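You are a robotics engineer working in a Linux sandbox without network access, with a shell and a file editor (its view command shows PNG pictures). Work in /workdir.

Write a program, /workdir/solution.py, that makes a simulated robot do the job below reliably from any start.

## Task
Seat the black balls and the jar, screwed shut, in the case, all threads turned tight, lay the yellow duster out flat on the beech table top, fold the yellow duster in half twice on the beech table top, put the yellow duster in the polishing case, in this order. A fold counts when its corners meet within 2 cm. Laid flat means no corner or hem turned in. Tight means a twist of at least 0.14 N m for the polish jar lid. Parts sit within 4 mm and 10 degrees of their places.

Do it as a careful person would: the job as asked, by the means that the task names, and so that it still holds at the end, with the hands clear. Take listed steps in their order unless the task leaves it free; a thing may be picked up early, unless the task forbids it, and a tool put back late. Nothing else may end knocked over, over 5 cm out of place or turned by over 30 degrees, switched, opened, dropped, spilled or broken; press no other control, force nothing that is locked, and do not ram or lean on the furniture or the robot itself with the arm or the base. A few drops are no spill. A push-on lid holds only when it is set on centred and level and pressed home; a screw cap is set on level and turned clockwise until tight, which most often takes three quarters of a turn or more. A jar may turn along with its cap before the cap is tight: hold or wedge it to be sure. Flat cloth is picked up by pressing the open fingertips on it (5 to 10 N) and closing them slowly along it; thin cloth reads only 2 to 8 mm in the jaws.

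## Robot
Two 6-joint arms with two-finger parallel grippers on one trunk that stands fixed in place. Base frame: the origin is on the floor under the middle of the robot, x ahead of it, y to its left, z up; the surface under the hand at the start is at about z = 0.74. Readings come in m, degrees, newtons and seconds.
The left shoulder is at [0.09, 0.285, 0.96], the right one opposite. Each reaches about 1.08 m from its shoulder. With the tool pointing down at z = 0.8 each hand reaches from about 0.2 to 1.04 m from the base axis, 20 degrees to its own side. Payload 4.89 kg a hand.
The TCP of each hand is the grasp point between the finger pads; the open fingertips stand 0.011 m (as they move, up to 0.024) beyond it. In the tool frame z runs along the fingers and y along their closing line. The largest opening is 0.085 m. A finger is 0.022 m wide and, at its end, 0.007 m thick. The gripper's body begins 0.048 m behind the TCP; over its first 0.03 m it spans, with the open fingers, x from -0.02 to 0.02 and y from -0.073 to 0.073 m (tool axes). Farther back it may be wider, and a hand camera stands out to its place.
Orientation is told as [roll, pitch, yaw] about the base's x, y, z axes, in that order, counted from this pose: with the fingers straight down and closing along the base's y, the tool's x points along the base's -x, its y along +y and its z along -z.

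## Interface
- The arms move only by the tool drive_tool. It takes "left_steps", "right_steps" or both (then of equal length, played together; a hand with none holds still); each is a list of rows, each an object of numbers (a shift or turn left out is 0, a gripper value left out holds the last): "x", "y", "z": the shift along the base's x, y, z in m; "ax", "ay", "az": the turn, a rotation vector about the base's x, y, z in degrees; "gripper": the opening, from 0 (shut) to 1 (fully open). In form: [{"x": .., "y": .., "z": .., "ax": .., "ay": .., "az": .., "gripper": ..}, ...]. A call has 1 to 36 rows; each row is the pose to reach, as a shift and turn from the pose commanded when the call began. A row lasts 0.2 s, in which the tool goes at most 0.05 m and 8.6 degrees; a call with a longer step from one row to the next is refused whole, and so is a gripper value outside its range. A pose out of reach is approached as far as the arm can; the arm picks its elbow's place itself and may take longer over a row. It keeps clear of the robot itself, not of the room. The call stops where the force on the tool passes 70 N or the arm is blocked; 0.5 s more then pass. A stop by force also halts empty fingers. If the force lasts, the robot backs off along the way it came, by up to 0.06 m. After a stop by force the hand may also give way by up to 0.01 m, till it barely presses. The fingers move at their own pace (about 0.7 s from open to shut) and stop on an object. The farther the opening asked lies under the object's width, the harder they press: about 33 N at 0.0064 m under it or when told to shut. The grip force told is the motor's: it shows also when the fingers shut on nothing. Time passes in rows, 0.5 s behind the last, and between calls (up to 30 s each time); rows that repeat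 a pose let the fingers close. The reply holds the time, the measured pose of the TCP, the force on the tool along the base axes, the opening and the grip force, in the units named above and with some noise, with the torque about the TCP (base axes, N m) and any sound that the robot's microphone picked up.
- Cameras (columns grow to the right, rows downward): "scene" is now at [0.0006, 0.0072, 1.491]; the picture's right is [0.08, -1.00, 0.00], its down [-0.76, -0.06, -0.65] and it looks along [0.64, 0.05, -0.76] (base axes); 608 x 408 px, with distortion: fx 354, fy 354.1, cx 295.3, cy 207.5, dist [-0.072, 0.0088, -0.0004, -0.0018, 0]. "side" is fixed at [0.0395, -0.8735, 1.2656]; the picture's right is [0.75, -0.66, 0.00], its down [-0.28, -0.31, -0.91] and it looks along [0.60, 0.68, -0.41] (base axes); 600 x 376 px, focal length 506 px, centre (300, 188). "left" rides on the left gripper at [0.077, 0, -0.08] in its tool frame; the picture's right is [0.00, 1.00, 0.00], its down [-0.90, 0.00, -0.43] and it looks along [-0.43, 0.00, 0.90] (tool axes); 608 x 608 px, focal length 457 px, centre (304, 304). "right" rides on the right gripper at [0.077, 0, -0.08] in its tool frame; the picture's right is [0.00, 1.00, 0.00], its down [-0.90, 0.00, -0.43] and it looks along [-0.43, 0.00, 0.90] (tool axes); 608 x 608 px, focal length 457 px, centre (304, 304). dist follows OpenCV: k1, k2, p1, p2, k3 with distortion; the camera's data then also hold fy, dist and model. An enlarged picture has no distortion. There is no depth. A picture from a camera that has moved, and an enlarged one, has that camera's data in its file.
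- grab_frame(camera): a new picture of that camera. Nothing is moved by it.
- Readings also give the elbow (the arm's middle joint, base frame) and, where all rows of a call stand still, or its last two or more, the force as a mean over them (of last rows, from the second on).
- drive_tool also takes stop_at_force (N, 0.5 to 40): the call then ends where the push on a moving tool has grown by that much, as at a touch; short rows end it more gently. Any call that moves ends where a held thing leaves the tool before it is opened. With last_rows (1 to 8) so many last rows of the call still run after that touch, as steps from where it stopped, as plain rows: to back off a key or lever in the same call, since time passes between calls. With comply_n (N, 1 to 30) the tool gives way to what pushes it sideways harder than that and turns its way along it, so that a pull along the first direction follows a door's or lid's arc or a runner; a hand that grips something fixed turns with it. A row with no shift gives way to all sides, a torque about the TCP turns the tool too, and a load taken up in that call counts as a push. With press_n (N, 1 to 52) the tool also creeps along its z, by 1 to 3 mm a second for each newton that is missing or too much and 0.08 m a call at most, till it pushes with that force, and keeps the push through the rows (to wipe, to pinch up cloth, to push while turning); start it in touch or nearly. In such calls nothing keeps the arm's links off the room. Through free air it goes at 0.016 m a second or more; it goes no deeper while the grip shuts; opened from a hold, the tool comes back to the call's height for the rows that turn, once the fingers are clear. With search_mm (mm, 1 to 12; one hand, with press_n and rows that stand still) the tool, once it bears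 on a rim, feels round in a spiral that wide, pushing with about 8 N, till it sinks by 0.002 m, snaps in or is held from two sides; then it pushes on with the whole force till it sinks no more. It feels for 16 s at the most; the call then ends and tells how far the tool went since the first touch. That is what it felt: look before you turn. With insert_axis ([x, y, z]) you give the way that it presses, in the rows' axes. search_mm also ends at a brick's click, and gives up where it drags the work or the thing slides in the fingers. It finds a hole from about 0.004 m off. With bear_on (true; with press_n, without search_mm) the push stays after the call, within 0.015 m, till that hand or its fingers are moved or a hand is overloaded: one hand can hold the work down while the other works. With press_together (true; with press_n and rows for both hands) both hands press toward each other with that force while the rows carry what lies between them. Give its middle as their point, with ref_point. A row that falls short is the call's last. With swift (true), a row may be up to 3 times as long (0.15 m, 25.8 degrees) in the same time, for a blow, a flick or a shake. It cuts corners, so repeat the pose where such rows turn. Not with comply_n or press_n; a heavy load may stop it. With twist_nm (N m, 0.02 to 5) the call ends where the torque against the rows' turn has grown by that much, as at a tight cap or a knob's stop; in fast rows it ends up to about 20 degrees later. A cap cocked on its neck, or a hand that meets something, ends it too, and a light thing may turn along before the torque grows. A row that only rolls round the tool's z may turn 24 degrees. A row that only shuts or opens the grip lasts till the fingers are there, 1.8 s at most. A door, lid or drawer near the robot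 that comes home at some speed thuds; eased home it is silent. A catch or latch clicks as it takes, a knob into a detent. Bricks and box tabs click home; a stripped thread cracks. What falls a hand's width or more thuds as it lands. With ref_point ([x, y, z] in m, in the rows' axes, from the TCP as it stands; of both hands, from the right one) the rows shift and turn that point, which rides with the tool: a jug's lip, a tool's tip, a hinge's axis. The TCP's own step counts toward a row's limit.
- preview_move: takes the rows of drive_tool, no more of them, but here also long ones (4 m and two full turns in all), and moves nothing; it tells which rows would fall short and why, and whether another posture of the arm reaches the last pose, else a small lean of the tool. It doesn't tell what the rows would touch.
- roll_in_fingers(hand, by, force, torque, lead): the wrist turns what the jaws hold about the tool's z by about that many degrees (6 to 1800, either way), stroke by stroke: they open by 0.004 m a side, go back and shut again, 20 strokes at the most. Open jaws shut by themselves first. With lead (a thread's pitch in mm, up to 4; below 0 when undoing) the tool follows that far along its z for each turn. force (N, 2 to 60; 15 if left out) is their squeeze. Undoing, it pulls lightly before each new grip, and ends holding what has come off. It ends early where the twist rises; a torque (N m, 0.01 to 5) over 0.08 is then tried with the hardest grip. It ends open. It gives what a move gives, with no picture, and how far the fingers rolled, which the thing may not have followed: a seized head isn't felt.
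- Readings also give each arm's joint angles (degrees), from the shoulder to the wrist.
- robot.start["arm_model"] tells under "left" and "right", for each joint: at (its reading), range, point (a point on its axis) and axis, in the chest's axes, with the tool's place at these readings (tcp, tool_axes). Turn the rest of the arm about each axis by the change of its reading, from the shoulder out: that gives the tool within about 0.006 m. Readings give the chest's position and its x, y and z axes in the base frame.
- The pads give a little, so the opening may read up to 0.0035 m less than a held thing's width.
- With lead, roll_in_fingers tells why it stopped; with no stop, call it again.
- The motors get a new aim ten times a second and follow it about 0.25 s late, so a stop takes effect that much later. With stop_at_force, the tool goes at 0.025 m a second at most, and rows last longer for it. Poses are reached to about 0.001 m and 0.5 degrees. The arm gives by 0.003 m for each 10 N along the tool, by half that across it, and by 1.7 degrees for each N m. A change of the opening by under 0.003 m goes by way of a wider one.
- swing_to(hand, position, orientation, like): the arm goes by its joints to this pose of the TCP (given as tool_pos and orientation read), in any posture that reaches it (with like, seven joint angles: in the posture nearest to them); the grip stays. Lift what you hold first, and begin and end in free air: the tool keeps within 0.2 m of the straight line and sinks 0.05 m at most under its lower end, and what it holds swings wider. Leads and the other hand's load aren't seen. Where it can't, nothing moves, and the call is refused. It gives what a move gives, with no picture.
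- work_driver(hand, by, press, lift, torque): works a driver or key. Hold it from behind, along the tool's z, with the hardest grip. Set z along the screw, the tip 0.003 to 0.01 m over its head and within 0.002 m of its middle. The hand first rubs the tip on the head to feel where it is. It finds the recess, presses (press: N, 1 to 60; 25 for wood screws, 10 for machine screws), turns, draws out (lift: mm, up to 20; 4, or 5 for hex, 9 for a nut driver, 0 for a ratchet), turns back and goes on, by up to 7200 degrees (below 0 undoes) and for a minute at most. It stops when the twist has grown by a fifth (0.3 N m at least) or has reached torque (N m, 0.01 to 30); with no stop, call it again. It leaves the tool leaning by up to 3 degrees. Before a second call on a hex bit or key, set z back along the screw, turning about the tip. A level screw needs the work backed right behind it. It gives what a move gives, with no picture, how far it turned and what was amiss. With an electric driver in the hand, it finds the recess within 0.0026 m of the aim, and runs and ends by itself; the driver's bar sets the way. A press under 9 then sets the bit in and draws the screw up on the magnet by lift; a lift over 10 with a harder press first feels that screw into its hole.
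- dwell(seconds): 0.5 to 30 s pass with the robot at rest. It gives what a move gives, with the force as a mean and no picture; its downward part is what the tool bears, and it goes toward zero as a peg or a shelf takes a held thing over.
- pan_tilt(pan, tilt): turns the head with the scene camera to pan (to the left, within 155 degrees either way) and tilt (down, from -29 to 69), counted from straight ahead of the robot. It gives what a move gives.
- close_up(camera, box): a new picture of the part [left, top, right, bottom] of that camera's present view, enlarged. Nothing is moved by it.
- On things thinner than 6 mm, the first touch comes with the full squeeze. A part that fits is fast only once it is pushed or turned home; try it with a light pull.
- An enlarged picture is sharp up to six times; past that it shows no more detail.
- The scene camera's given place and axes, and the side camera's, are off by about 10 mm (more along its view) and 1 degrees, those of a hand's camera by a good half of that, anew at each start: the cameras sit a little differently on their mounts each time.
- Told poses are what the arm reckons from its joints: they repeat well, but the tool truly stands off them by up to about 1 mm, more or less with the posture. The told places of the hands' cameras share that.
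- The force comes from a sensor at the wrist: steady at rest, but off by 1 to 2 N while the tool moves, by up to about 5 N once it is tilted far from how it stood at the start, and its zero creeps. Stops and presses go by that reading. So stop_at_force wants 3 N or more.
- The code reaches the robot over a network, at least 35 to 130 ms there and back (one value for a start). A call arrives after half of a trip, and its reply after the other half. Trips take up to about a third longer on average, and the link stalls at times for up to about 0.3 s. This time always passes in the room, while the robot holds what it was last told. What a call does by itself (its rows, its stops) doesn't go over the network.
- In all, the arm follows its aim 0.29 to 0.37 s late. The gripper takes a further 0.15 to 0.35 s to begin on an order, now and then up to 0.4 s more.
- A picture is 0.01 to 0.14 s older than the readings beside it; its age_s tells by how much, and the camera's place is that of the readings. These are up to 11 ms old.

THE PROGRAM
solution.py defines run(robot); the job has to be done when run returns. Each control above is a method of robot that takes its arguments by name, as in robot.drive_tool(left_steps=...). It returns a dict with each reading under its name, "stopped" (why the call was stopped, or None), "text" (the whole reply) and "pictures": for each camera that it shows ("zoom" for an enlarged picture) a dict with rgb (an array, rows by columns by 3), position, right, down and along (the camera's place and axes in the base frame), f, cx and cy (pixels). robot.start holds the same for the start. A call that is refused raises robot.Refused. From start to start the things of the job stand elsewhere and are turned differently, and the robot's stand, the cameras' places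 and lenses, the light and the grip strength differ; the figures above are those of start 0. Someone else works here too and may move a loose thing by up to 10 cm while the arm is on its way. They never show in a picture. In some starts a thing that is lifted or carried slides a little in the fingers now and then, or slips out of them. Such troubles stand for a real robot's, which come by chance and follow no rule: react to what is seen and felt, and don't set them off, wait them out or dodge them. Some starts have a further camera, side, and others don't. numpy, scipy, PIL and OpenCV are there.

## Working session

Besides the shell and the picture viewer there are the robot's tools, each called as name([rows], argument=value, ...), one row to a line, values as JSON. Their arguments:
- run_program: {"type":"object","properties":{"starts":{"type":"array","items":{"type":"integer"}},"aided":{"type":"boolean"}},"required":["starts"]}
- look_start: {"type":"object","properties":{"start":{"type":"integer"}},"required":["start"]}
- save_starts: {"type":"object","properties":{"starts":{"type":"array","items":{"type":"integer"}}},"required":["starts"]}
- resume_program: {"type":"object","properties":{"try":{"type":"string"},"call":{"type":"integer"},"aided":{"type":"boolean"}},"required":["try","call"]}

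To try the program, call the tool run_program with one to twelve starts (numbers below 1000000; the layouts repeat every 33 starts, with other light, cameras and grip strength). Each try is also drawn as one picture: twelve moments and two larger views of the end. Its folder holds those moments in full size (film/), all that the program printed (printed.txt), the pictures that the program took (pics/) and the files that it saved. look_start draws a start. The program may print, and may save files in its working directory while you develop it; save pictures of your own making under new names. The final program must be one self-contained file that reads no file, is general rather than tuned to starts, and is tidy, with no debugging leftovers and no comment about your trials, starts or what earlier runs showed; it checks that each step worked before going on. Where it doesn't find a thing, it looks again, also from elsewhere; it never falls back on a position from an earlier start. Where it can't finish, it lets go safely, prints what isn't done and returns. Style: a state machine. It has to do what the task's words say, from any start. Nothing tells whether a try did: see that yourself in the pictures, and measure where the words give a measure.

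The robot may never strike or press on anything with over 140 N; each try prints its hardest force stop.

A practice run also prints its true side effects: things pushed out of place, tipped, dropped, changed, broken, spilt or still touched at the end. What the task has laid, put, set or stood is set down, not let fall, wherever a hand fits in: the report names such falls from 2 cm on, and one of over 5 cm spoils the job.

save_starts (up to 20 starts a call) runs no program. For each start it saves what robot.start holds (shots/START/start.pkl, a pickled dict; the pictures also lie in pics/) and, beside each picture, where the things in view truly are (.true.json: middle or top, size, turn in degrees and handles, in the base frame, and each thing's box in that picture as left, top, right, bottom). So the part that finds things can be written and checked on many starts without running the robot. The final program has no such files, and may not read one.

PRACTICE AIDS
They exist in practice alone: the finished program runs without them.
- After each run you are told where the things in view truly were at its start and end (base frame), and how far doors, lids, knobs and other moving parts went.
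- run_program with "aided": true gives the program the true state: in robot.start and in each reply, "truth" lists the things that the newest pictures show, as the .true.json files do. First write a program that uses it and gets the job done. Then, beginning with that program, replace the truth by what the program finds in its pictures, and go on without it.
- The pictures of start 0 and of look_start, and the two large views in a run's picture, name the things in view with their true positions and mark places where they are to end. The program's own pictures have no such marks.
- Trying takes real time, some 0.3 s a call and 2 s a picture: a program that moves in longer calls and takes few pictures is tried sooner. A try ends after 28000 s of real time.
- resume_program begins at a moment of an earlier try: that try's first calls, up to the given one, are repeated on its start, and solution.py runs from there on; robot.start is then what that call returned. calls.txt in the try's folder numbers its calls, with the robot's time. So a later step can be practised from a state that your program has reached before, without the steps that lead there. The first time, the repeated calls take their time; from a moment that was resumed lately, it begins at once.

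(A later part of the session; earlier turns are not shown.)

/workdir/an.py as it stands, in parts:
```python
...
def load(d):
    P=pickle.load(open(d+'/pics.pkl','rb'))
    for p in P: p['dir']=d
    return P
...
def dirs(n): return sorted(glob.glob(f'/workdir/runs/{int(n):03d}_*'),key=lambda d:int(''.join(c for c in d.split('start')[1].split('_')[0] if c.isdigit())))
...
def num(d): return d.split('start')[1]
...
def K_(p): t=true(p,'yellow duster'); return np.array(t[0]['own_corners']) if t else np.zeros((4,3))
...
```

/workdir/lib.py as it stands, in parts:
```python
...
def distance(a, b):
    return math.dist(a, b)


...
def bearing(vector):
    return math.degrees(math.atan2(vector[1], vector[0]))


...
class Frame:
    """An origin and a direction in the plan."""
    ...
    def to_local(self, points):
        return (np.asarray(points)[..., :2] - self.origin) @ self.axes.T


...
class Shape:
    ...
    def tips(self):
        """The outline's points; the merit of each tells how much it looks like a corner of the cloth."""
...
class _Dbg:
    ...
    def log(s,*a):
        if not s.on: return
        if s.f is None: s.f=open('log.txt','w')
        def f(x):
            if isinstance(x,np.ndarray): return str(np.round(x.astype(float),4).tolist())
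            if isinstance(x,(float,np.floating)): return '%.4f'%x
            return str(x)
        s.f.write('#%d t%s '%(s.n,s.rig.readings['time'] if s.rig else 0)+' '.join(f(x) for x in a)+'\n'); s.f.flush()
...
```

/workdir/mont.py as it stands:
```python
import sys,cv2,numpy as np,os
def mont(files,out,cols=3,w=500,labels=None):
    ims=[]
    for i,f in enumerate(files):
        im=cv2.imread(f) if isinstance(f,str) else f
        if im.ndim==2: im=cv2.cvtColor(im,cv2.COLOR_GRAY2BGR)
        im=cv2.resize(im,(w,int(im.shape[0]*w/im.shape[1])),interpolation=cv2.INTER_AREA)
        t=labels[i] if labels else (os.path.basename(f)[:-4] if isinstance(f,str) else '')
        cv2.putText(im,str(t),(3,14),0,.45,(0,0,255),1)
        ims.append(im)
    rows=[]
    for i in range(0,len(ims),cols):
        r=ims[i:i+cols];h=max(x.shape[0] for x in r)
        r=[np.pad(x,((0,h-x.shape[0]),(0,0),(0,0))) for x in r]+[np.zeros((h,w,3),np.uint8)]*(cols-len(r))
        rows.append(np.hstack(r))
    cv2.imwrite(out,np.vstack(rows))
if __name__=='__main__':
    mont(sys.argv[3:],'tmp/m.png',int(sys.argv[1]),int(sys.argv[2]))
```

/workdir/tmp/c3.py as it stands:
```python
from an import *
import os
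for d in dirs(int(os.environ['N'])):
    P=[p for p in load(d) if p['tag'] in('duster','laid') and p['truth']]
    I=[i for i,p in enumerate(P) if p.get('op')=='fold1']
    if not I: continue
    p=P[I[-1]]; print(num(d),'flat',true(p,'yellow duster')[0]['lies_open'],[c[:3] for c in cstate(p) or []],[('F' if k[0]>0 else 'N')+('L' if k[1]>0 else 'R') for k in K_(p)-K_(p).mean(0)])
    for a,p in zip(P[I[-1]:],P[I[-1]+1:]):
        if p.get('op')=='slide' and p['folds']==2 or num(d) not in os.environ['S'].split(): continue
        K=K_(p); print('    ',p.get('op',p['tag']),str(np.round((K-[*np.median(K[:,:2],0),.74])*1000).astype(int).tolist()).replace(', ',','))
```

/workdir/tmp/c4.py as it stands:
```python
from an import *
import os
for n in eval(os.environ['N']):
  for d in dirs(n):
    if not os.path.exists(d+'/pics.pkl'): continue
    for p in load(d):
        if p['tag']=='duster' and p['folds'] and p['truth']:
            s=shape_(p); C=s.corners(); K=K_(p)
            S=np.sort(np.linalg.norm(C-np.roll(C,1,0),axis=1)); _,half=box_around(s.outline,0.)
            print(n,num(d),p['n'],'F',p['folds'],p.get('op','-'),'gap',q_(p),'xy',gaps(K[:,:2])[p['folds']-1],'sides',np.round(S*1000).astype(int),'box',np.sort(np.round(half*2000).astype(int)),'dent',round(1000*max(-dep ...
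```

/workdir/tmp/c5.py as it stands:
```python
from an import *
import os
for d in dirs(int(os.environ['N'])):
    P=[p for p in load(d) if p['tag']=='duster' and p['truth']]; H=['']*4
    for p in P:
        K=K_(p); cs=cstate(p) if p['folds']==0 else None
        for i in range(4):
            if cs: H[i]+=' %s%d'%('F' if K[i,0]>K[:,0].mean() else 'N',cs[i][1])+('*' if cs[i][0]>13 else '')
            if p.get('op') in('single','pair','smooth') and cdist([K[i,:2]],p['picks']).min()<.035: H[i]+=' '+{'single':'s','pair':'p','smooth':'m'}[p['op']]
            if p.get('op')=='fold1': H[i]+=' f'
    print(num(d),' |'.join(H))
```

View /workdir/tmp/m.png

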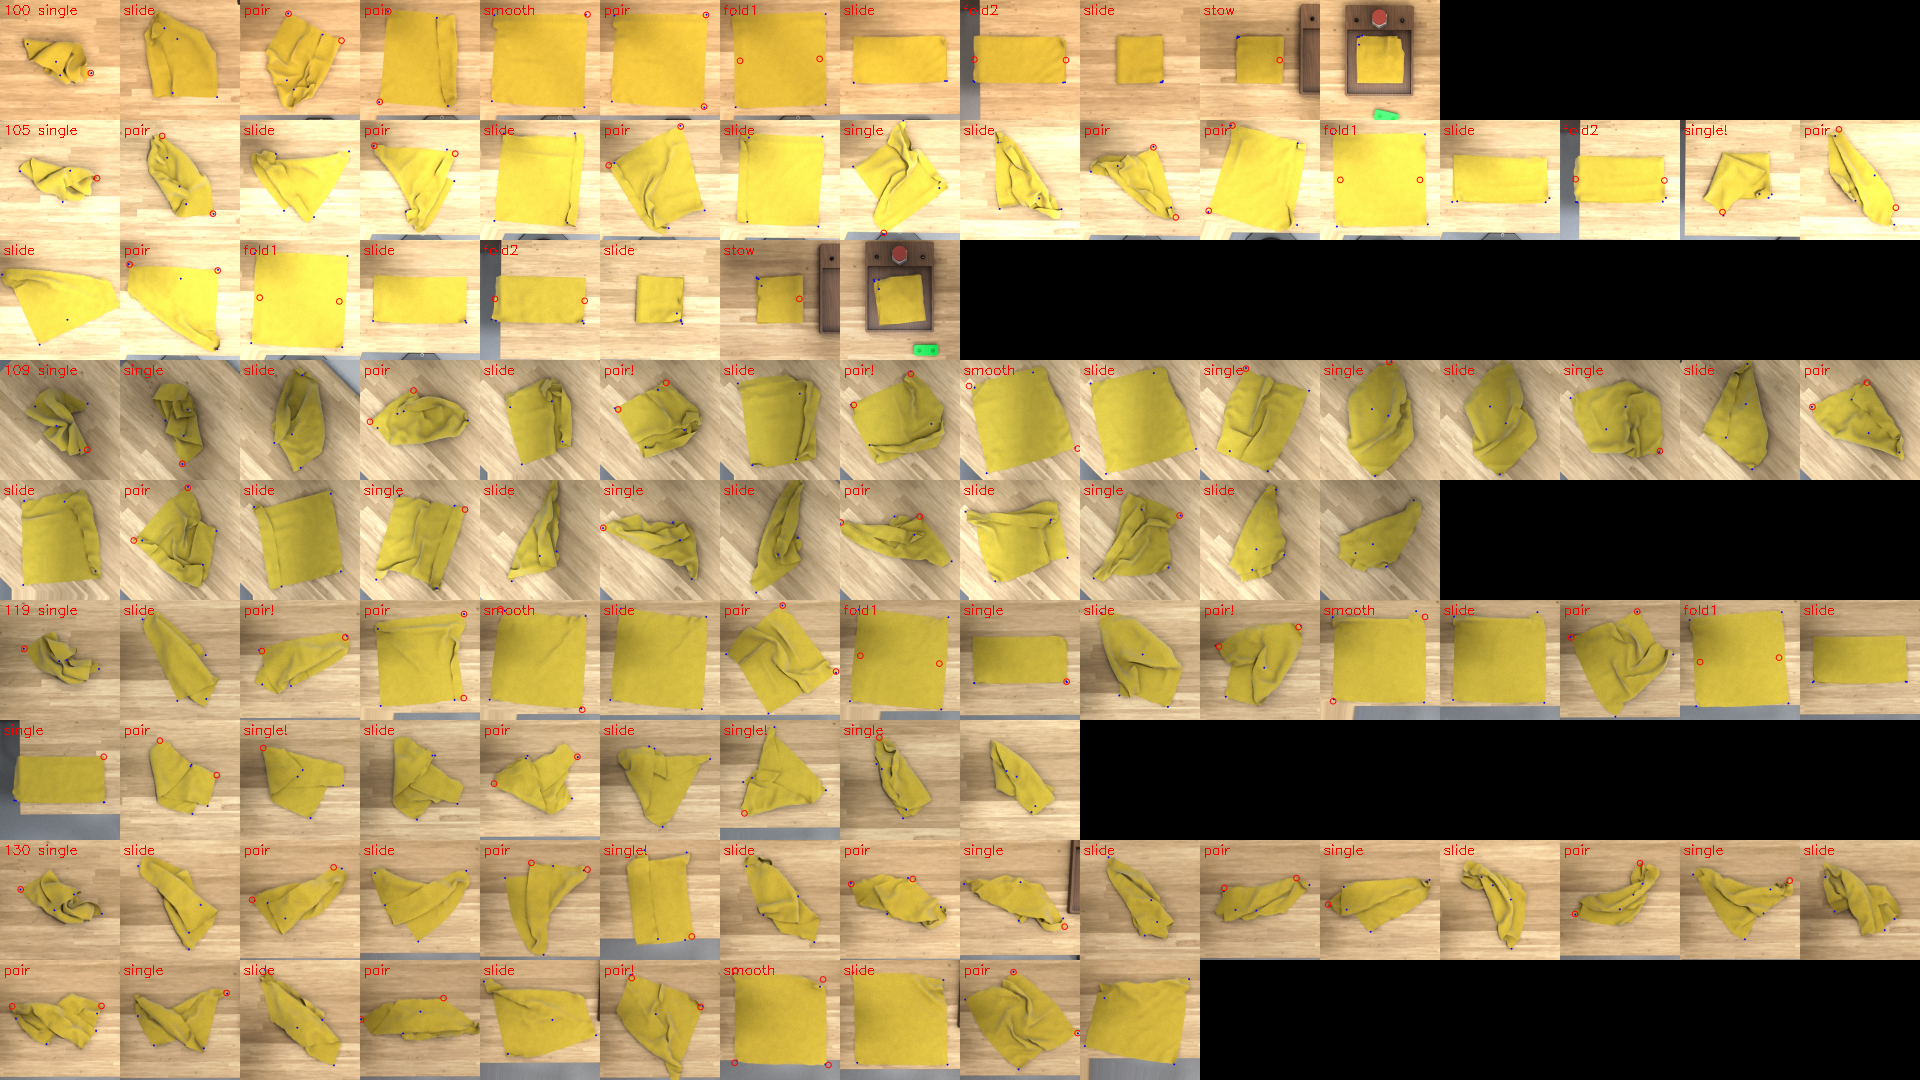

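```bash
cd /workdir; cat > tmp/x.py <<'E'
from an import *
for d in dirs(43):
    for p in load(d):
        if p['tag']=='duster' and p.get('op') in('pair','single','fold2','fold1'):
            K=K_(p); e=[round(1000*cdist([k],K[:,:2]).min()) for k in p['picks']]
            if p['op']=='pair' or 'setback' in p: print(num(d),p['n'],p['op'],e,round(distance(*p['picks'])*1000) if len(e)>1 else '',str((np.array(p.get('widths',[]))*1e4).round().astype(int).tolist()).replace(' ',''),'!'*('setback' in p))
E
python3 - < tmp/x.py; grep -n "setback" -B9 runs/043_start119/log.txt | head -24 | cut -c1-330
```

```text
100 172 pair [2, 64] 188 [[19,26],[19,26],[19,26]] 
100 192 pair [2, 1] 287 [[19,19],[19,19],[19,19]] 
100 221 pair [4, 2] 291 [[19,19],[19,19],[16,19]] 
102 219 pair [1, 100] 242 [[19,67],[19,67],[19,16]] 
102 248 pair [2, 31] 240 [[19,16],[19,16],[19,16]] 
102 278 pair [2, 2] 288 [[16,19],[16,19],[19,19]] 
105 161 pair [1, 72] 294 [[24,119],[24,116],[24,116]] 
105 189 pair [6, 29] 257 [[24,19],[24,19],[24,19]] 
105 219 pair [24, 2] 260 [[24,24],[24,24],[16,24]] 
105 276 pair [38, 3] 233 [[19,19],[19,19],[19,19]] 
105 296 pair [4, 4] 280 [[19,19],[19,19],[19,19]] 
105 359 single [12]  [[8],[19]] !
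105 385 pair [30, 54] 307 [[24,19],[24,19],[24,19]] 
105 414 pair [2, 1] 280 [[16,19],[16,19],[16,19]] 
107 171 pair [1, 2] 267 [[19,19],[19,19],[19,19]] 
109 203 pair [31, 73] 170 [[20,28],[20,28],[20,28]] 
109 232 pair [11, 35] 175 [[4,20],[16,28],[16,28],[16,28]] !
109 273 pair [5, 9] 206 [[16,0],[20,20],[20,20],[20,20]] !
109 395 pair [1, 73] 190 [[16,28],[16,28],[16,28]] 
109 425 pair [31, 3] 239 [[16,20],[16,20],[16,20]] 
109 501 pair [6, 63] 251 [[16,20],[16,20],[16,20]] 
112 171 pair [45, 117] 287 [[17,29],[17,29],[17,29]] 
112 200 pair [0, 2] 254 [[19,17],[19,17],[19,17]] 
116 222 pair [23, 86] 278 [[20,9],[32,20],[32,20],[32,20]] !
116 264 pair [2, 3] 252 [[20,20],[20,20],[20,20]] 
119 171 pair [10, 8] 267 [[0,20],[15,20],[15,20],[15,20]] !
119 203 pair [31, 1] 266 [[15,20],[15,20],[15,24]] 
119 249 pair [2, 4] 269 [[20,24],[20,24],[20,24]] 
119 308 pair [7, 3] 260 [[20,11],[20,24],[20,24],[20,24]] !
119 367 pair [2, 0] 224 [[20,20],[20,20],[20,20]] 
119 438 pair [128, 85] 210 [[35,20],[35,20],[40,20]] 
119 458 single [141]  [[0],[24]] !
119 489 pair [3, 126] 278 [[20,20],[20,20],[20,20]] 
225-#171 t318.9 NOTE op pair picks [[0.8177, 0.2685], [0.8629, -0.0081]] cost 0.6666 ends [[0.9044, 0.2653, 0.7678, -70.0, 0.0, -0.0], [0.903, 0.0296, 0.7698, 70.0, 4.7883, 13.1557]]
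226-#172 t325.1   . drive_tool {'left_steps': 17, 'right_steps': 17} l [0.7953, 0.2462, 0.8598] [-60.4, -0.1, 0.0] w 0.0361 g 0.1000 F [0.2, 0.7, 0.0] Tz 0.0000 r [0.8353, 0.0077, 0.8598] [79.1, -0.2, 0.1] w 0.0363 g 0.0000 F [0.2, -0.4, -0.4] Tz 0.0000 
227-#173 t326.8   . drive_tool {'left_steps': 5, 'right_steps': 5} l [0.7958, 0.2461, 0.7786] [-60.9, 0.3, 0.1] w 0.0361 g 0.0000 F [0.7, 0.0, 0.5] Tz 0.0100 r [0.8351, 0.0067, 0.7783] [79.0, -0.2, 0.2] w 0.0363 g 0.0000 F [0.1, 0.5, -0.2] Tz 0.0000 
228-#174 t328.8   . drive_tool {'left_steps': 12, 'stop_at_force': 4.0} l [0.7965, 0.2462, 0.765] [-60.9, 0.2, 0.1] w 0.0361 g 0.1000 F [0.8, 0.3, 2.0] Tz 0.0000 stopped in row 7 (left hand): the force on the tool changed by as much as was asked; the commanded pose now lies on the row's line, as far along as the tool got
229-#175 t330.8   . drive_tool {'right_steps': 12, 'stop_at_force': 4.0} r [0.8357, 0.0066, 0.7643] [79.0, -0.1, 0.2] w 0.0363 g 0.6000 F [0.1, 0.0, 0.3] Tz 0.0100 stopped in row 7 (right hand): the force on the tool changed by as much as was asked; the commanded pose now lies on the row's line, as far along as the tool got
230-#176 t332.7   . drive_tool {'left_steps': 5, 'right_steps': 5, 'press_n': 7} l [0.7966, 0.2462, 0.7646] [-60.9, 0.2, 0.0] w 0.0363 g 0.6000 F [-0.1, 0.6, 6.4] Tz -0.0100 r [0.8358, 0.0067, 0.764] [79.0, 0.0, 0.2] w 0.0367 g 1.1000 F [-1.4, -1.0, 8.0] Tz 0.0000 
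231-#177 t336.6   . drive_tool {'left_steps': 12, 'right_steps': 12, 'press_n': 7} l [0.7815, 0.2368, 0.7657] [-60.9, 0.4, -0.0] w 0.0000 g 25.5000 F [1.3, 1.1, 6.4] Tz -0.0100 r [0.8186, 0.0097, 0.7654] [79.0, 0.4, 0.2] w 0.0020 g 30.6000 F [2.6, -0.5, 6.9] Tz 0.0200 
232-#178 t338.1   . drive_tool {'left_steps': 4, 'right_steps': 4} l [0.7805, 0.2371, 0.7697] [-60.9, 0.3, -0.1] w 0.0000 g 25.2000 F [1.1, 0.0, -0.1] Tz -0.0100 r [0.8174, 0.0097, 0.7676] [79.0, 0.0, 0.2] w 0.0020 g 30.8000 F [0.3, 0.3, -0.4] Tz 0.0000 
233-#178 t338.1 NOTE widths 0.0000 0.0020
234:#178 t338.1 NOTE setback the fingers have no hold of the duster
--
423-#308 t647.5 NOTE op pair picks [[0.8475, 0.2949], [0.9136, 0.0293]] cost 1.4468 ends [[0.9058, 0.2612, 0.7678, -70.0, 0.0, -0.0], [0.9033, 0.0324, 0.7699, 70.0, 5.4723, 15.0351]]
424-#309 t653.5   . drive_tool {'left_steps': 18, 'right_steps': 18} l [0.8297, 0.27, 0.8605] [-55.9, -0.1, 0.3] w 0.0367 g 0.0000 F [0.8, -0.4, 0.8] Tz 0.0000 r [0.8847, 0.0364, 0.8603] [84.0, 3.1, 14.9] w 0.0361 g 0.0000 F [0.1, -0.8, 0.4] Tz 0.0100 
425-#310 t655.2   . drive_tool {'left_steps': 5, 'right_steps': 5} l [0.8292, 0.27, 0.7772] [-56.3, 0.3, -0.1] w 0.0367 g 0.0000 F [0.7, 0.0, 0.8] Tz 0.0100 r [0.8848, 0.0367, 0.7801] [83.9, 1.8, 14.1] w 0.0361 g 0.0000 F [0.0, -0.1, 0.0] Tz 0.0000 
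426-#311 t657.2   . drive_tool {'left_steps': 12, 'stop_at_force': 4.0} l [0.8291, 0.27, 0.7644] [-56.3, 0.3, -0.1] w 0.0367 g 0.1000 F [0.8, 0.2, 1.6] Tz -0.0100 stopped in row 7 (left hand): the force on the tool changed by as much as was asked; the commanded pose now lies on the row's line, as far along as the tool got
427-#312 t659.2   . drive_tool {'right_steps': 12, 'stop_at_force': 4.0} r [0.8849, 0.0366, 0.766] [83.9, 1.7, 14.1] w 0.0361 g 0.2000 F [-0.1, -0.5, 1.1] Tz -0.0200 stopped in row 7 (right hand): the force on the tool changed by as much as was asked; the commanded pose now lies on the row's line, as far along as the tool got
428-#313 t660.9   . drive_tool {'left_steps': 5, 'right_steps': 5, 'press_n': 7} l [0.8294, 0.2701, 0.7641] [-56.4, 0.3, -0.1] w 0.0367 g 1.4000 F [-0.7, 0.7, 7.9] Tz -0.0300 r [0.8848, 0.0369, 0.7657] [83.9, 1.7, 14.1] w 0.0363 g 1.0000 F [-0.4, -1.8, 6.8] Tz 0.0300 
429-#314 t664.5   . drive_tool {'left_steps': 12, 'right_steps': 12, 'press_n': 7} l [0.8151, 0.2603, 0.7655] [-56.5, 0.6, 0.0] w 0.0020 g 10.8000 F [1.3, 1.5, 5.7] Tz 0.0000 r [0.8677, 0.0394, 0.7669] [84.0, 2.1, 14.4] w 0.0009 g 0.1000 F [1.7, -0.6, 6.5] Tz 0.0000 
430-#315 t666.0   . drive_tool {'left_steps': 4, 'right_steps': 4} l [0.8146, 0.2594, 0.7688] [-56.4, 0.4, -0.1] w 0.0020 g 10.5000 F [1.1, 0.3, 0.3] Tz 0.0000 r [0.8669, 0.0393, 0.7694] [84.0, 1.8, 14.4] w 0.0011 g 0.1000 F [-0.1, -0.8, 0.0] Tz -0.0200 
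431-#315 t666.0 NOTE widths 0.0020 0.0011
432:#315 t666.0 NOTE setback the fingers have no hold of the duster
--
634-#458 t1006.1 STATE SPREAD
635-#458 t1006.1 NOTE op single picks [[0.813, 0.0369]] cost 0.5643Traceback (most recent call last):
  File "<stdin>", line 6, in <module>
ValueError: setting an array element with a sequence. The requested array has an inhomogeneous shape after 1 dimensions. The detected shape was (4,) + inhomogeneous part.
```

```bash
cd /workdir; for s in 107 130; do grep -n "turned" -B2 -A2 runs/043_start$s/log.txt | tail -22 | sed 's/drive_tool//; s/insert_axis.: .0, 0, -1.//; s/; the commanded.*//' | cut -c1-290; echo; done; cat runs/043_*/log.txt | grep -A1 "steps': 12, 'press_n': 7" | grep -v press_n | grep -o "w [0-9.]* g [0-9.]*" | awk '{print int($4/5)*5}' | sort -n | uniq -c
```

```text
157-#124 t205.2   .  {'right_steps': 1} r [0.9064, -0.2853, 0.807] [-39.9, 0.0, 0.0] w 0.0536 g 0.0000 F [-0.4, 0.0, 0.1] Tz 0.0100 
158-#125 t208.8   .  {'right_steps': 14} r [0.9054, -0.2834, 0.8074] [40.4, 0.0, 0.1] w 0.0536 g 0.0000 F [0.5, 0.1, 0.5] Tz 0.0200 
159-#126 t211.2   .  {'right_steps': 2} r [0.9057, -0.2836, 0.8077] [40.5, 0.1, 0.1] w 0.0413 g 36.4000 F [0.2, -0.4, 0.1] Tz 0.0200 
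160-#127 t214.8   .  {'right_steps': 14, 'press_n': 6, ', 'twist_nm': 0.18} r [0.9056, -0.2848, 0.8069] [-40.3, 0.1, 0.0] w 0.0413 g 36.8000 F [0.2, -2.8, 5.4] Tz 0.0500 
161:#127 t214.8 turned 240.0994 False
162-#128 t216.6   .  {'right_steps': 1} r [0.9055, -0.2849, 0.8069] [-40.3, 0.2, -0.1] w 0.0531 g 0.0000 F [-0.9, 0.4, 0.1] Tz 0.0100 
163-#129 t220.1   .  {'right_steps': 14} r [0.9058, -0.2831, 0.807] [40.3, -0.1, -0.3] w 0.0531 g 0.0000 F [0.5, 0.5, 0.3] Tz 0.0200 
164-#130 t221.8   .  {'right_steps': 2} r [0.906, -0.2832, 0.8072] [40.3, -0.1, -0.3] w 0.0408 g 37.0000 F [0.6, -0.1, 0.4] Tz 0.0000 
165-#131 t225.3   .  {'right_steps': 14, 'press_n': 6, ', 'twist_nm': 0.18} r [0.9063, -0.2852, 0.8065] [-39.9, 0.0, -0.3] w 0.0408 g 36.5000 F [-1.6, -2.4, 5.6] Tz 0.0600 
166:#131 t225.3 turned 320.3003 False
167-#132 t227.8   .  {'right_steps': 1} r [0.9063, -0.2852, 0.8064] [-39.8, 0.1, -0.2] w 0.0536 g 0.0000 F [-0.4, 0.1, -0.4] Tz 0.0100 
168-#133 t231.3   .  {'right_steps': 14} r [0.9056, -0.2833, 0.8071] [40.1, -0.1, 0.0] w 0.0536 g 0.1000 F [-0.1, 0.6, -0.3] Tz 0.0100 
169-#134 t233.7   .  {'right_steps': 2} r [0.9058, -0.2834, 0.8073] [40.1, -0.1, 0.0] w 0.0408 g 36.9000 F [0.0, 0.0, 0.2] Tz 0.0200 
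170-#135 t237.2   .  {'right_steps': 14, 'press_n': 6, ', 'twist_nm': 0.18} r [0.9059, -0.2854, 0.8064] [-40.0, 0.1, 0.2] w 0.0408 g 36.3000 F [-2.9, -1.6, 6.6] Tz 0.0500 
171:#135 t237.2 turned 400.4002 False
172-#136 t239.0   .  {'right_steps': 1} r [0.9059, -0.2855, 0.8065] [-40.0, 0.1, 0.2] w 0.0536 g 0.0000 F [-0.1, 0.4, -0.1] Tz 0.0200 
173-#137 t242.5   .  {'right_steps': 14} r [0.9056, -0.2833, 0.807] [40.3, 0.1, 0.1] w 0.0536 g 0.0000 F [0.2, 0.4, 0.3] Tz 0.0200 
174-#138 t244.9   .  {'right_steps': 2} r [0.9058, -0.2834, 0.8072] [40.3, 0.1, 0.1] w 0.0413 g 34.7000 F [0.3, 0.0, -0.1] Tz 0.0300 
175-#139 t247.4   .  {'right_steps': 14, 'press_n': 6, ', 'twist_nm': 0.18} r [0.9065, -0.2847, 0.8066] [-4.0, 0.1, 0.1] w 0.0413 g 34.6000 F [-0.5, 1.5, 0.5] Tz 0.0000 stopped in row 9 (right hand): the torque grew by the amount asked
176:#139 t247.4 turned 444.7001 True
177-#140 t252.8   .  {'right_steps': 27, 'ref_point': [-0.0005993665037395957, 0.00038144180422589047, -0.021599999999999953], 'press_n': 16, ', 'twist_nm': 0.28} r [0.9071, -0.2852, 0.8037] [-15.2, 0.5, -0.2] w 0.0408 g 32.8000 F [-0.5, 0.4, 1.6] Tz -0.0200 stopped in row 23 (right hand):
178-#141 t254.7   .  {'right_steps': 2} r [0.9071, -0.2852, 0.8033] [-15.2, 0.4, -0.2] w 0.0547 g 0.1000 F [0.6, 1.1, -0.1] Tz 0.0100 

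191-#153 t238.2   .  {'right_steps': 2} r [0.9977, -0.1912, 0.8132] [40.5, 22.6, 19.3] w 0.0408 g 40.8000 F [-1.0, 0.8, 2.0] Tz -0.1000 
192-#154 t241.8   .  {'right_steps': 14, 'press_n': 6, ', 'twist_nm': 0.18} r [0.9968, -0.1779, 0.8124] [-39.6, 23.6, -19.3] w 0.0408 g 40.8000 F [-3.1, -2.4, 5.0] Tz 0.1600 
193:#154 t241.8 turned 80.1455 False
194-#155 t243.5   .  {'right_steps': 1} r [0.9969, -0.178, 0.8124] [-39.6, 23.5, -19.3] w 0.0532 g 0.1000 F [-2.6, -1.0, 0.7] Tz 0.1500 
195-#156 t247.1   .  {'right_steps': 14} r [0.9969, -0.1915, 0.8099] [40.6, 22.9, 19.0] w 0.0532 g 0.1000 F [-0.4, 0.8, 1.4] Tz -0.0900 
196-#157 t248.8   .  {'right_steps': 2} r [0.9968, -0.1916, 0.8099] [40.6, 22.9, 19.0] w 0.0408 g 40.5000 F [-0.7, 0.7, 1.6] Tz -0.0900 
197-#158 t252.7   .  {'right_steps': 14, 'press_n': 6, ', 'twist_nm': 0.18} r [0.9971, -0.1778, 0.8094] [-39.8, 23.3, -19.3] w 0.0408 g 41.2000 F [-2.5, -1.3, 1.1] Tz 0.2000 stopped in row 14 (right hand): the torque grew by the amount asked
198:#158 t252.7 turned 160.4854 True
199-#159 t257.7   .  {'right_steps': 27, 'ref_point': [0.008580735041220033, -0.006807625340305601, -0.024399999999999977], 'press_n': 16, ', 'twist_nm': 0.28} r [0.9986, -0.1761, 0.8086] [-50.7, 20.1, -23.7] w 0.0408 g 41.1000 F [-0.2, -1.5, 14.5] Tz 0.2200 right hand out of reach, approa
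200-#160 t259.8   .  {'right_steps': 1} r [0.9987, -0.176, 0.8087] [-50.6, 20.1, -23.7] w 0.0536 g 0.0000 F [-2.9, -1.2, 0.2] Tz 0.2000 
--
202-#162 t265.8   .  {'right_steps': 2} r [0.9972, -0.1919, 0.8035] [40.4, 22.6, 18.5] w 0.0408 g 40.9000 F [-0.9, 1.0, 2.0] Tz -0.1100 
203-#163 t267.5   .  {'right_steps': 14, 'press_n': 6, ', 'twist_nm': 0.18} r [0.9954, -0.1881, 0.8035] [18.8, 28.1, 9.4] w 0.0408 g 40.7000 F [-1.9, -1.6, 1.8] Tz -0.1600 stopped in row 6 (right hand): the torque grew by the amount asked
204:#163 t267.5 turned 182.1555 True
205-#164 t271.2   .  {'right_steps': 27, 'ref_point': [0.010280735041220068, 0.003492374659694375, -0.01849999999999996], 'press_n': 16, ', 'twist_nm': 0.28} r [0.9954, -0.1867, 0.8032] [14.6, 29.0, 7.3] w 0.0408 g 40.4000 F [-1.9, 0.1, 3.8] Tz -0.0600 stopped in row 16 (right hand): the t
206-#165 t272.9   .  {'right_steps': 2} r [0.996, -0.1866, 0.8023] [14.7, 28.9, 7.3] w 0.0548 g 0.0000 F [-1.3, -0.1, 1.4] Tz -0.0400 

     11 0
     22 5
     13 10
     16 15
     21 20
     16 25
     35 30
     14 35
     36 40
```

```bash
cd /workdir; for s in 100 105 119; do grep -A4 "steps': 12, 'press_n': 7" runs/043_start$s/log.txt | grep -v NOTE | sed 's/--/\n/' | grep -o "w [0-9.]* g [0-9.]*\|^$" | awk '{printf "%s/%d ", $2*10000, $4}'; echo; echo; done | cut -c1-900
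```

```text
35/38 19/37 19/37 19/38 19/37 48/5 19/37 26/37 19/38 26/37 19/38 32/6 19/38 19/38 19/38 19/37 19/32 19/38 19/33 19/37 19/32 19/37 19/12 26/4 19/12 26/4 19/12 26/4 70/8 67/6 64/5 

27/22 27/23 27/22 27/22 119/21 24/6 119/20 24/6 116/20 24/6 24/8 24/23 24/8 19/22 24/8 19/22 24/3 24/6 24/2 24/6 24/2 24/5 19/19 19/19 19/18 19/19 19/23 43/22 19/22 19/22 19/23 19/22 19/22 59/2 19/22 19/22 19/22 19/23 19/14 35/4 19/15 19/22 19/15 19/23 8/12 8/12 0/6 19/22 19/23 19/22 19/22 24/10 41/2 24/9 19/22 24/9 19/22 35/2 19/22 16/22 19/23 16/22 19/22 27/0 27/0 27/0 27/0 27/0 27/0 43/22 43/22 43/22 

20/30 20/30 20/30 20/30 0/25 20/30 0/25 20/30 20/31 15/31 20/30 15/30 20/30 15/30 20/31 20/28 15/28 20/27 15/28 20/28 15/28 20/27 24/9 20/27 24/9 20/27 24/9 20/12 20/31 20/11 20/30 20/12 20/31 20/31 20/30 20/30 20/30 20/10 9/0 20/10 11/0 20/11 20/21 29/7 20/19 24/5 20/19 24/6 20/31 20/30 20/30 20/30 20/30 20/30 29/0 29/0 29/0 29/0 29/0 29/0 20/24 20/24 20/24 20/24 44/6 20/30 35/4 20/30 35/3 20/30 0/15 0/15 161/0 24/16 24/16 24/16 24/16 20/8 24/7 20/7 20/7 20/7 20/7 35/5 29/3 15/30 20/30 15/30 20/30 15/30 15/30 15/30 15/30 20/30 20/30 20/31 20/31 
```

```bash
cd /workdir; grep "grasp\|hover\|case \|setback" runs/043_start116/log.txt | head -24 | cut -c1-200; grep "grasp\|hover\|setback\|slide " runs/043_start122/log.txt | head -20 | cut -c1-200;  grep "grasp\|hover\|setback\|slide " runs/043_start124/log.txt | head -20 | cut -c1-200; N=43, python3 - < tmp/c4.py
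```

```text
#39 t62.4 case [0.6113, -0.2869] -0.1548 0.4253
#42 t67.0 case [0.6124, -0.2853] -0.1817 0.5802
#45 t70.8 grasp ball [0.5789, -0.449, 0.0] right -15.1817 -0.1817 0 0.0000 0.0313
#47 t73.7 hover [0.5786, -0.4485, 0.0]
#59 t93.5 case [0.6124, -0.285] -0.2422 0.5731
#62 t97.3 grasp ball [0.697, -0.3805, 0.02] right 29.7578 -0.2422 0 0.0000 0.0014
#64 t101.2 hover
#64 t101.2 NOTE setback the ball is no longer where it was seen
#67 t104.7 case [0.6126, -0.2853] -0.1560 0.5650
#70 t108.6 grasp ball [0.6974, -0.3787, 0.02] right 59.8440 -0.1560 0 0.0000 0.0050
#72 t113.3 hover
#72 t113.3 NOTE setback the ball is no longer where it was seen
#75 t117.6 case [0.6125, -0.2854] -0.1248 0.5657
#78 t121.4 grasp ball [0.6966, -0.3796, 0.02] right 29.8752 -0.1248 0 0.0000 0.0010
#80 t125.5 hover
#80 t125.5 NOTE setback the ball is no longer where it was seen
#83 t128.8 case [0.6124, -0.2851] -0.2015 0.5692
#86 t132.8 grasp ball [0.6962, -0.3796, 0.02] right 59.7985 -0.2015 0 0.0000 0.0050
#88 t137.2 hover
#88 t137.2 NOTE setback the ball is no longer where it was seen
#91 t141.3 case [0.6124, -0.2852] -0.1390 0.5667
#94 t145.2 grasp ball [0.6974, -0.3791, 0.02] right 59.8610 -0.1390 0 0.0000 0.0050
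#96 t149.6 hover
#96 t149.6 NOTE setback the ball is no longer where it was seen
#45 t66.6 grasp ball [0.5433, -0.125, 0.0] right 15.5221 0.5221 0 0.0000 0.0150
#47 t68.9 hover [0.5423, -0.1249, 0.0] [0.5076, -0.1547, 0.0]
#53 t80.4 slide [0.0, 0.0] 0.8606
#62 t91.9 grasp ball [0.5078, -0.1548, 0.0] right 90.4404 0.4404 0 0.0000 0.0130
#64 t96.3 hover [0.5075, -0.1549, 0.0]
#70 t108.1 slide [0.0, 0.0] 0.7329
#82 t123.3 grasp jar [0.6042, 0.0682, 0.0] right 54.0000 0.4719 0 0.0000 0.1295
#84 t128.4 hover [0.597, 0.0767, 0.0]
#84 t128.4 NOTE setback the jar is no longer where it was seen
#90 t137.3 grasp jar [0.5571, 0.1168, 0.0] right 57.0000 0.4786 0 0.0000 0.1282
#92 t142.2 hover [0.5579, 0.1179, 0.0]
#97 t152.2 NOTE setback stopped in row 15 (right hand): the held thing left the tool; the commanded pose is now the measured one
#105 t162.9 grasp jar [0.6633, 0.009, 0.0] right 93.0000 0.5622 0 0.0000 0.0280
#107 t168.3 hover [0.6638, 0.0092, 0.0]
#113 t179.4 slide [0.0, 0.0] 0.9702
#125 t194.5 grasp lid [0.7195, -0.3077, 0.0] right 0.4775 0.4775 0 0.0000 0.0260
#127 t196.9 hover [0.719, -0.3072, 0.0]
#133 t206.9 slide [0.0, 0.0] 0.9231
#200 t372.9 NOTE op slide cost 0.0000
#229 t447.6 NOTE op slide cost 0.0000
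#39 t57.2 NOTE setback the case is not in sight
#54 t78.7 grasp ball [0.6266, -0.4157, 0.0] right -0.2153 -0.2153 2 0.0000 0.0090
#56 t81.2 hover [0.6262, -0.4157, 0.0]
#62 t94.7 slide [0.0, 0.0] 0.8445
#74 t110.4 grasp ball [0.7829, -0.5846, 0.0] right -75.1896 -0.1896 0 0.0000 0.0190
#76 t114.2 hover [0.7834, -0.5845, 0.0]
#82 t125.5 slide [0.0, 0.0] 0.7926
#94 t140.0 grasp jar [0.6603, -0.3219, 0.0] right -22.0000 -0.2029 0 0.0000 0.0155
#96 t142.5 hover [0.6603, -0.3215, 0.0]
#102 t153.6 slide [-1.0, -1.0] 0.8796
#114 t169.3 grasp lid [0.7234, -0.5265, 0.0] right -15.1959 -0.1959 0 0.0000 0.0450
#116 t171.9 hover [0.7225, -0.5262, 0.0]
#121 t180.9 NOTE setback stopped in row 13 (right hand): the held thing left the tool; the commanded pose is now the measured one
#129 t190.9 grasp lid [0.7699, -0.4868, 0.0] right -60.1322 -0.1322 0 0.0000 0.0170
#131 t194.0 hover [0.7703, -0.4857, 0.0]
#137 t204.5 slide [0.0, -1.0] 0.8423
#190 t336.8 NOTE op slide cost 0.3400
#213 t394.6 NOTE op slide cost 0.2400
#229 t437.8 NOTE setback the fingers have no hold of the duster
#272 t532.2 NOTE op slide cost 0.0000
43 100 256 F 1 slide gap 6 xy 6 sides [147 148 294 298] box [151 298] dent 10 cov 0.507
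43 100 271 F 1 fold2 gap 7 xy 7 sides [146 148 288 291] box [149 293] dent 10 cov 0.493
43 100 283 F 2 slide gap 8 xy 8 sides [147 148 148 148] box [150 151] dent 5 cov 0.254
43 100 296 F 2 stow gap 8 xy 8 sides [147 149 150 150] box [151 151] dent 6 cov 0.258
43 100 314 F 2 - gap 31 xy 31 sides [143 148 150 150] box [151 151] dent 9 cov 0.252
43 102 313 F 1 slide gap 22 xy 13 sides [147 148 295 296] box [150 298] dent 4 cov 0.506
43 102 329 F 1 fold2 gap 23 xy 14 sides [146 147 288 289] box [150 291] dent 10 cov 0.491
43 102 341 F 2 slide gap 18 xy 14 sides [146 147 149 150] box [149 152] dent 3 cov 0.255
43 102 354 F 2 stow gap 18 xy 13 sides [147 147 150 152] box [149 154] dent 3 cov 0.258
43 102 372 F 2 - gap 19 xy 15 sides [146 148 149 152] box [151 152] dent 4 cov 0.257
43 105 332 F 1 slide gap 18 xy 16 sides [145 147 295 304] box [151 307] dent 11 cov 0.508
43 105 347 F 1 fold2 gap 19 xy 14 sides [144 147 273 287] box [149 291] dent 10 cov 0.472
43 105 359 F 2 single gap 167 xy 167 sides [132 174 202 222] box [197 213] dent 54 cov 0.324
43 105 449 F 1 slide gap 18 xy 11 sides [147 147 294 295] box [151 296] dent 6 cov 0.504
43 105 464 F 1 fold2 gap 37 xy 11 sides [145 148 278 291] box [148 295] dent 10 cov 0.482
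43 105 476 F 2 slide gap 37 xy 37 sides [144 147 148 150] box [148 152] dent 3 cov 0.252
43 105 489 F 2 stow gap 31 xy 31 sides [145 147 147 151] box [148 152] dent 3 cov 0.253
43 105 507 F 2 - gap 32 xy 32 sides [145 145 149 152] box [151 152] dent 5 cov 0.254
43 107 207 F 1 slide gap 7 xy 7 sides [146 149 293 297] box [151 301] dent 3 cov 0.507
43 107 217 F 1 fold2 gap 8 xy 8 sides [144 148 282 284] box [150 287] dent 7 cov 0.481
43 107 229 F 2 slide gap 14 xy 13 sides [145 146 147 151] box [148 151] dent 3 cov 0.252
43 107 242 F 2 stow gap 14 xy 13 sides [146 147 148 151] box [148 151] dent 3 cov 0.255
43 107 263 F 2 - gap 15 xy 14 sides [147 148 149 153] box [152 154] dent 10 cov 0.257
43 112 236 F 1 slide gap 16 xy 10 sides [147 147 294 295] box [151 298] dent 2 cov 0.506
43 112 251 F 1 fold2 gap 16 xy 9 sides [145 147 282 288] box [149 291] dent 5 cov 0.485
43 112 263 F 2 slide gap 14 xy 11 sides [145 146 148 151] box [148 150] dent 4 cov 0.253
43 112 275 F 2 slide gap 15 xy 12 sides [147 148 149 149] box [149 152] dent 2 cov 0.256
43 112 287 F 2 stow gap 14 xy 11 sides [147 147 149 150] box [148 151] dent 2 cov 0.256
43 112 305 F 2 - gap 16 xy 16 sides [139 146 153 155] box [150 154] dent 9 cov 0.253
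43 116 310 F 1 slide gap 10 xy 10 sides [148 148 294 296] box [151 298] dent 2 cov 0.507
43 116 325 F 1 fold2 gap 9 xy 9 sides [146 148 290 292] box [149 296] dent 5 cov 0.498
43 116 337 F 2 slide gap 12 xy 9 sides [146 147 148 149] box [149 151] dent 3 cov 0.253
43 116 350 F 2 stow gap 12 xy 9 sides [146 147 147 149] box [148 150] dent 2 cov 0.252
43 116 368 F 2 - gap 16 xy 16 sides [143 145 151 153] box [152 153] dent 6 cov 0.253
43 119 285 F 1 single gap 9 xy 4 sides [147 148 293 300] box [150 299] dent 13 cov 0.505
43 119 405 F 1 slide gap 4 xy 4 sides [148 148 292 298] box [151 299] dent 7 cov 0.506
43 119 421 F 1 single gap 11 xy 3 sides [146 148 274 293] box [150 292] dent 15 cov 0.481
43 122 356 F 1 slide gap 19 xy 16 sides [146 148 295 300] box [150 300] dent 11 cov 0.506
43 122 365 F 1 fold2 gap 36 xy 15 sides [145 149 286 297] box [150 295] dent 10 cov 0.492
43 122 377 F 2 slide gap 20 xy 20 sides [147 148 148 150] box [150 152] dent 6 cov 0.255
43 122 390 F 2 stow gap 18 xy 17 sides [146 148 149 150] box [149 153] dent 6 cov 0.256
43 122 408 F 2 - gap 17 xy 14 sides [146 146 148 150] box [149 150] dent 6 cov 0.252
43 124 335 F 1 slide gap 14 xy 9 sides [147 148 294 297] box [152 300] dent 7 cov 0.506
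43 124 345 F 1 fold2 gap 14 xy 10 sides [145 147 284 284] box [151 287] dent 6 cov 0.482
43 124 357 F 2 slide gap 15 xy 13 sides [146 146 149 150] box [149 150] dent 3 cov 0.254
43 124 369 F 2 slide gap 14 xy 12 sides [146 148 149 153] box [152 152] dent 6 cov 0.259
43 124 381 F 2 stow gap 14 xy 12 sides [145 148 149 153] box [152 153] dent 5 cov 0.258
43 124 405 F 2 - gap 18 xy 18 sides [148 150 155 156] box [156 157] dent 9 cov 0.267
43 127 232 F 1 slide gap 6 xy 5 sides [148 148 293 296] box [151 297] dent 5 cov 0.506
43 127 248 F 1 fold2 gap 7 xy 4 sides [147 147 285 286] box [150 290] dent 8 cov 0.487
43 127 260 F 2 slide gap 13 xy 8 sides [147 147 147 150] box [148 151] dent 3 cov 0.254
43 127 273 F 2 stow gap 11 xy 7 sides [146 146 148 152] box [148 154] dent 2 cov 0.256
43 127 291 F 2 - gap 13 xy 9 sides [144 145 146 153] box [148 153] dent 7 cov 0.249
```

```bash
cd /workdir; N=43 python3 - < tmp/c5.py; N=43 S="102 105 122 112 124 100" python3 - < tmp/c3.py
```

```text
100  N0 N0 p F0 f | s N0 N0 N0 f | p F1 F1 N1 f | p p F0 m F0 p F0 f
102  N11 N11 p F5 f | p p F6 F6 p F0 f | p F0 F0 N0 f | s N17* m N14 N15 f
105  p N10* p F0 f s p N15 f | s p F5* N0 f N16 f | p F0 s N3 f p F2 f | p p N4 p p F2 f p F1 f
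107  N0 f | p F0 f | p F0 f | N0 f
109  p p F0* F0* s p | s p p N3 m N5 s s p | N5 N4 p s | s p F6* m F11 s p
112  N0 f | p F1 f | p F1 f | s N12 f
116  p F0 F0 f | p N3* m N0 f | N1 N1 f | p F0 F0 f
119  p N0 N0 N0 f p F2 F3 N3 f | N5 m N5 N5 f s p F0* m F0* N-1 f | p F2 F0 p F0 f s N0 N1 p F0 f p | s p p F2* m F3 p F2 f N0 m N0 p F1 f
122  p N0 N0 f | p s N16* m N13 f | p p F3 F3 f | p p F1 F1 f
124  p F0* m N0 m N0 f | N0 p F1 F1 f | s N6 p F3 F3 f | s p F4* m N6 m N7 f
127  p F2 F2 f | p p F1 F1 f | N0 N0 f | s N0 m N0 f
130  p p N-9 m N0 | p p p p F2* m F9 | s s p p s p F6* m F5 p | s p p N8 m N8 p
100 flat 1.0 [(6, 0, 5), (3, 0, 4), (5, 1, 6), (4, 0, 1)] ['FR', 'NR', 'NL', 'FL']
     slide [[2,-150,1],[2,-144,2],[-2,144,4],[-4,146,1]]
     fold2 [[0,-150,1],[-1,-143,2],[3,143,-7],[0,142,-11]]
     laid [[-1,-1,1],[-1,6,2],[4,-3,2],[1,1,4]]
     stow [[0,1,1],[0,-5,2],[-3,3,2],[1,-1,5]]
     duster [[-24,1,6],[1,-1,6],[0,5,6],[5,-10,7]]
102 flat 0.97 [(6, 5, 0), (5, 0, 6), (4, 0, 5), (10, 15, 8)] ['FR', 'FL', 'NL', 'NR']
     slide [[-1,-150,1],[0,140,1],[0,144,1],[8,-140,19]]
     fold2 [[-2,-148,1],[0,137,-11],[0,139,-12],[6,-137,19]]
     laid [[-6,-4,1],[6,7,12],[2,-4,16],[-2,4,13]]
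     stow [[6,4,1],[-2,-6,14],[-1,3,18],[1,-3,13]]
     duster [[1,5,6],[0,-10,18],[-1,-1,22],[-3,1,19]]
105 flat 0.99 [(11, 15, 8), (7, 16, 4), (8, 2, 4), (3, 1, 2)] ['NR', 'NL', 'FL', 'FR']
     slide [[1,-142,17],[0,142,18],[-1,146,1],[-6,-150,2]]
     fold2 [[0,-138,17],[5,141,20],[-1,138,-16],[-9,-145,3]]
     laid [[-4,0,13],[24,13,3],[3,0,9],[-10,-5,2]]
     stow [[0,3,11],[-20,-10,3],[-1,-3,13],[6,6,2]]
     duster [[-2,7,14],[-24,-7,8],[3,-7,14],[4,10,8]]
107 flat 0.99 [(3, 0, 3), (6, 0, 7), (7, 0, -1), (2, 0, 1)] ['NL', 'FL', 'FR', 'NR']
112 flat 0.99 [(2, 0, 1), (6, 1, 6), (4, 1, -1), (5, 12, 5)] ['NL', 'FL', 'FR', 'NR']
     slide [[0,146,3],[1,144,1],[-1,-152,1],[5,-144,14]]
     fold2 [[-1,146,-7],[1,142,-11],[-3,-148,1],[3,-142,14]]
     laid [[1,-1,11],[3,8,17],[-5,-5,1],[-1,1,11]]
     stow [[0,1,10],[0,-6,10],[4,5,1],[1,-1,10]]
     duster [[-1,7,15],[-5,-9,14],[1,-3,6],[0,3,14]]
116 flat 0.98 [(5, 0, 0), (8, 0, 8), (3, 1, 4), (3, 0, 4)] ['FR', 'NR', 'NL', 'FL']
119 flat 0.98 [(2, 3, 4), (4, -1, 7), (8, 0, 5), (8, 1, 7)] ['NR', 'NL', 'FL', 'FR']
122 flat 0.97 [(5, 0, 6), (9, 13, 6), (2, 3, 2), (9, 1, 4)] ['NR', 'NL', 'FL', 'FR']
     slide [[4,-150,1],[3,139,15],[-4,149,1],[-7,-139,1]]
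     fold2 [[5,-147,1],[3,142,13],[-2,137,-22],[-6,-137,1]]
     laid [[0,-6,1],[10,-3,4],[-1,4,31],[-11,3,1]]
     stow [[-1,4,1],[-6,1,3],[1,-1,16],[10,-7,1]]
     duster [[-4,1,7],[-7,-1,8],[6,-6,18],[4,1,6]]
124 flat 0.97 [(6, 0, 8), (4, 1, 2), (3, 3, -1), (5, 7, 6)] ['NL', 'FL', 'FR', 'NR']
     slide [[3,144,1],[-1,144,1],[-2,-152,1],[1,-144,11]]
     fold2 [[3,140,-12],[-2,139,-12],[-2,-150,1],[1,-140,11]]
     laid [[10,-4,11],[1,6,9],[-2,-6,1],[0,4,10]]
     stow [[-7,4,12],[1,-5,11],[2,5,1],[0,-4,11]]
     duster [[-4,3,20],[4,-13,16],[-1,1,6],[1,-1,15]]
127 flat 0.98 [(7, 2, 4), (2, 1, 3), (4, 0, 3), (4, 0, 7)] ['FR', 'FL', 'NL', 'NR']
```

```bash
cd /workdir; cat > tmp/t3.py <<'E'
from an import *
R=pickle.load(open('tmp/tips.pkl','rb'))
def lg(f): return -0.99-0.33*min(abs(f['ang']-85),60)/16-0.62*min(abs(f['ang2']-88),60)/16-0.74*np.log(f['sd35']+.001)+6.6*f['shadow']
rows=[];y=[];G=[];y2=[]
for gi,r in enumerate(R):
    O=r['outline']
    for a,b in itertools.combinations(r['T'],2):
        span=distance(a['point'],b['point'])
        if not .12<span<.32: continue
        ac=Frame(a['point'],bearing(b['point']-a['point'])).to_local(O)[:,1]
        arc=abs(a['i']-b['i']); arc=min(arc,len(O)-arc)/1000
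        la,lb=(-np.logaddexp(0,-lg(t['f'])) for t in(a,b))
        side=min(ac.max(),-ac.min())
        rows.append(dict(l=la+lb,span=min(span,.28)*10,over=max(span-.29,0)*100,side=side*100,ls=np.log(side+.005),arc=abs(arc-.292)*100,la=np.log(abs(arc-.29)+.01),short=max(.28-arc,0)*100,long=max(arc-.3,0)*100,cover=r['cover'],cs=r['cover']*(.29-min(span,.28))*10,old=a['f']['merit']+b['f']['merit']+3*min(span,.28)-12*side))
        y.append(a['err']<.015 and b['err']<.015 and (a['k']-b['k'])%2==1); y2.append(a['err']+b['err']<.045 and (a['k']-b['k'])%2==1); G.append(gi)
X={k:np.array([r[k] for r in rows]) for k in rows[0]}; G=np.array(G)
for y in (np.array(y),np.array(y2)):
  print(len(y),y.sum(),len(set(G[y])))
  def fit(ks):
    A=np.c_[np.ones(len(y)),np.array([X[k] for k in ks]).T]
    r=minimize(lambda w:(np.logaddexp(0,A@w)-y*(A@w)).mean(),np.zeros(A.shape[1])); s=A@r.x
    return r.fun,r.x,sum(y[G==g][s[G==g].argmax()] for g in set(G[y])),s
  ks=[]
  for i in range(5):
    k=min((k for k in X if k not in ks+['old']),key=lambda k:fit(ks+[k])[0]); ks.append(k); l,w,n,s=fit(ks); print(ks,round(l,4),w.round(2),n)
  print(fit(['old'])[:3])
  cov=np.array([r['cover'] for r in R])
  for lo,hi in((0,.3),(.3,.4),(.4,.5),(.5,.6),(.6,.75),(.75,1)):
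    g=[i for i in range(len(R)) if lo<=cov[i]<hi]; print(lo,hi,len(g),'has',sum(y[G==i].any() for i in g),'top',sum(y[G==i][s[G==i].argmax()] for i in g if (G==i).any()))
E
python3 - < tmp/t3.py
```

```text
6253 735 335
['l'] 0.2892 [0.54 1.02] 195
['l', 'la'] 0.2689 [-2.48  0.92 -0.89] 213
['l', 'la', 'side'] 0.2548 [-2.1   0.77 -0.88 -0.26] 214
['l', 'la', 'side', 'over'] 0.2494 [-1.96  0.8  -0.87 -0.24 -3.05] 218
['l', 'la', 'side', 'over', 'cover'] 0.2466 [-2.61  0.76 -0.76 -0.18 -3.26  1.38] 220
(np.float64(0.27827411350458814), array([-4.43084641,  2.32059907]), np.int64(187))
0 0.3 88 has 38 top 9
0.3 0.4 79 has 37 top 13
0.4 0.5 89 has 57 top 36
0.5 0.6 63 has 40 top 26
0.6 0.75 64 has 50 top 42
0.75 1 124 has 113 top 94
6253 1647 416
['cover'] 0.5103 [-3.09  3.9 ] 182
['cover', 'long'] 0.4696 [-2.81  4.02 -0.27] 192
['cover', 'long', 'l'] 0.4445 [-1.18  3.29 -0.26  0.43] 287
['cover', 'long', 'l', 'cs'] 0.4298 [-0.87  3.72 -0.35  0.36 -2.08] 298
['cover', 'long', 'l', 'cs', 'span'] 0.4221 [ 3.13  6.06 -0.32  0.38 -5.34 -1.88] 293
(np.float64(0.4713107874268093), array([-2.72304354,  1.91482423]), np.int64(269))
0 0.3 88 has 60 top 22
0.3 0.4 79 has 56 top 23
0.4 0.5 89 has 69 top 46
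0.5 0.6 63 has 50 top 36
0.6 0.75 64 has 57 top 48
0.75 1 124 has 124 top 118
```

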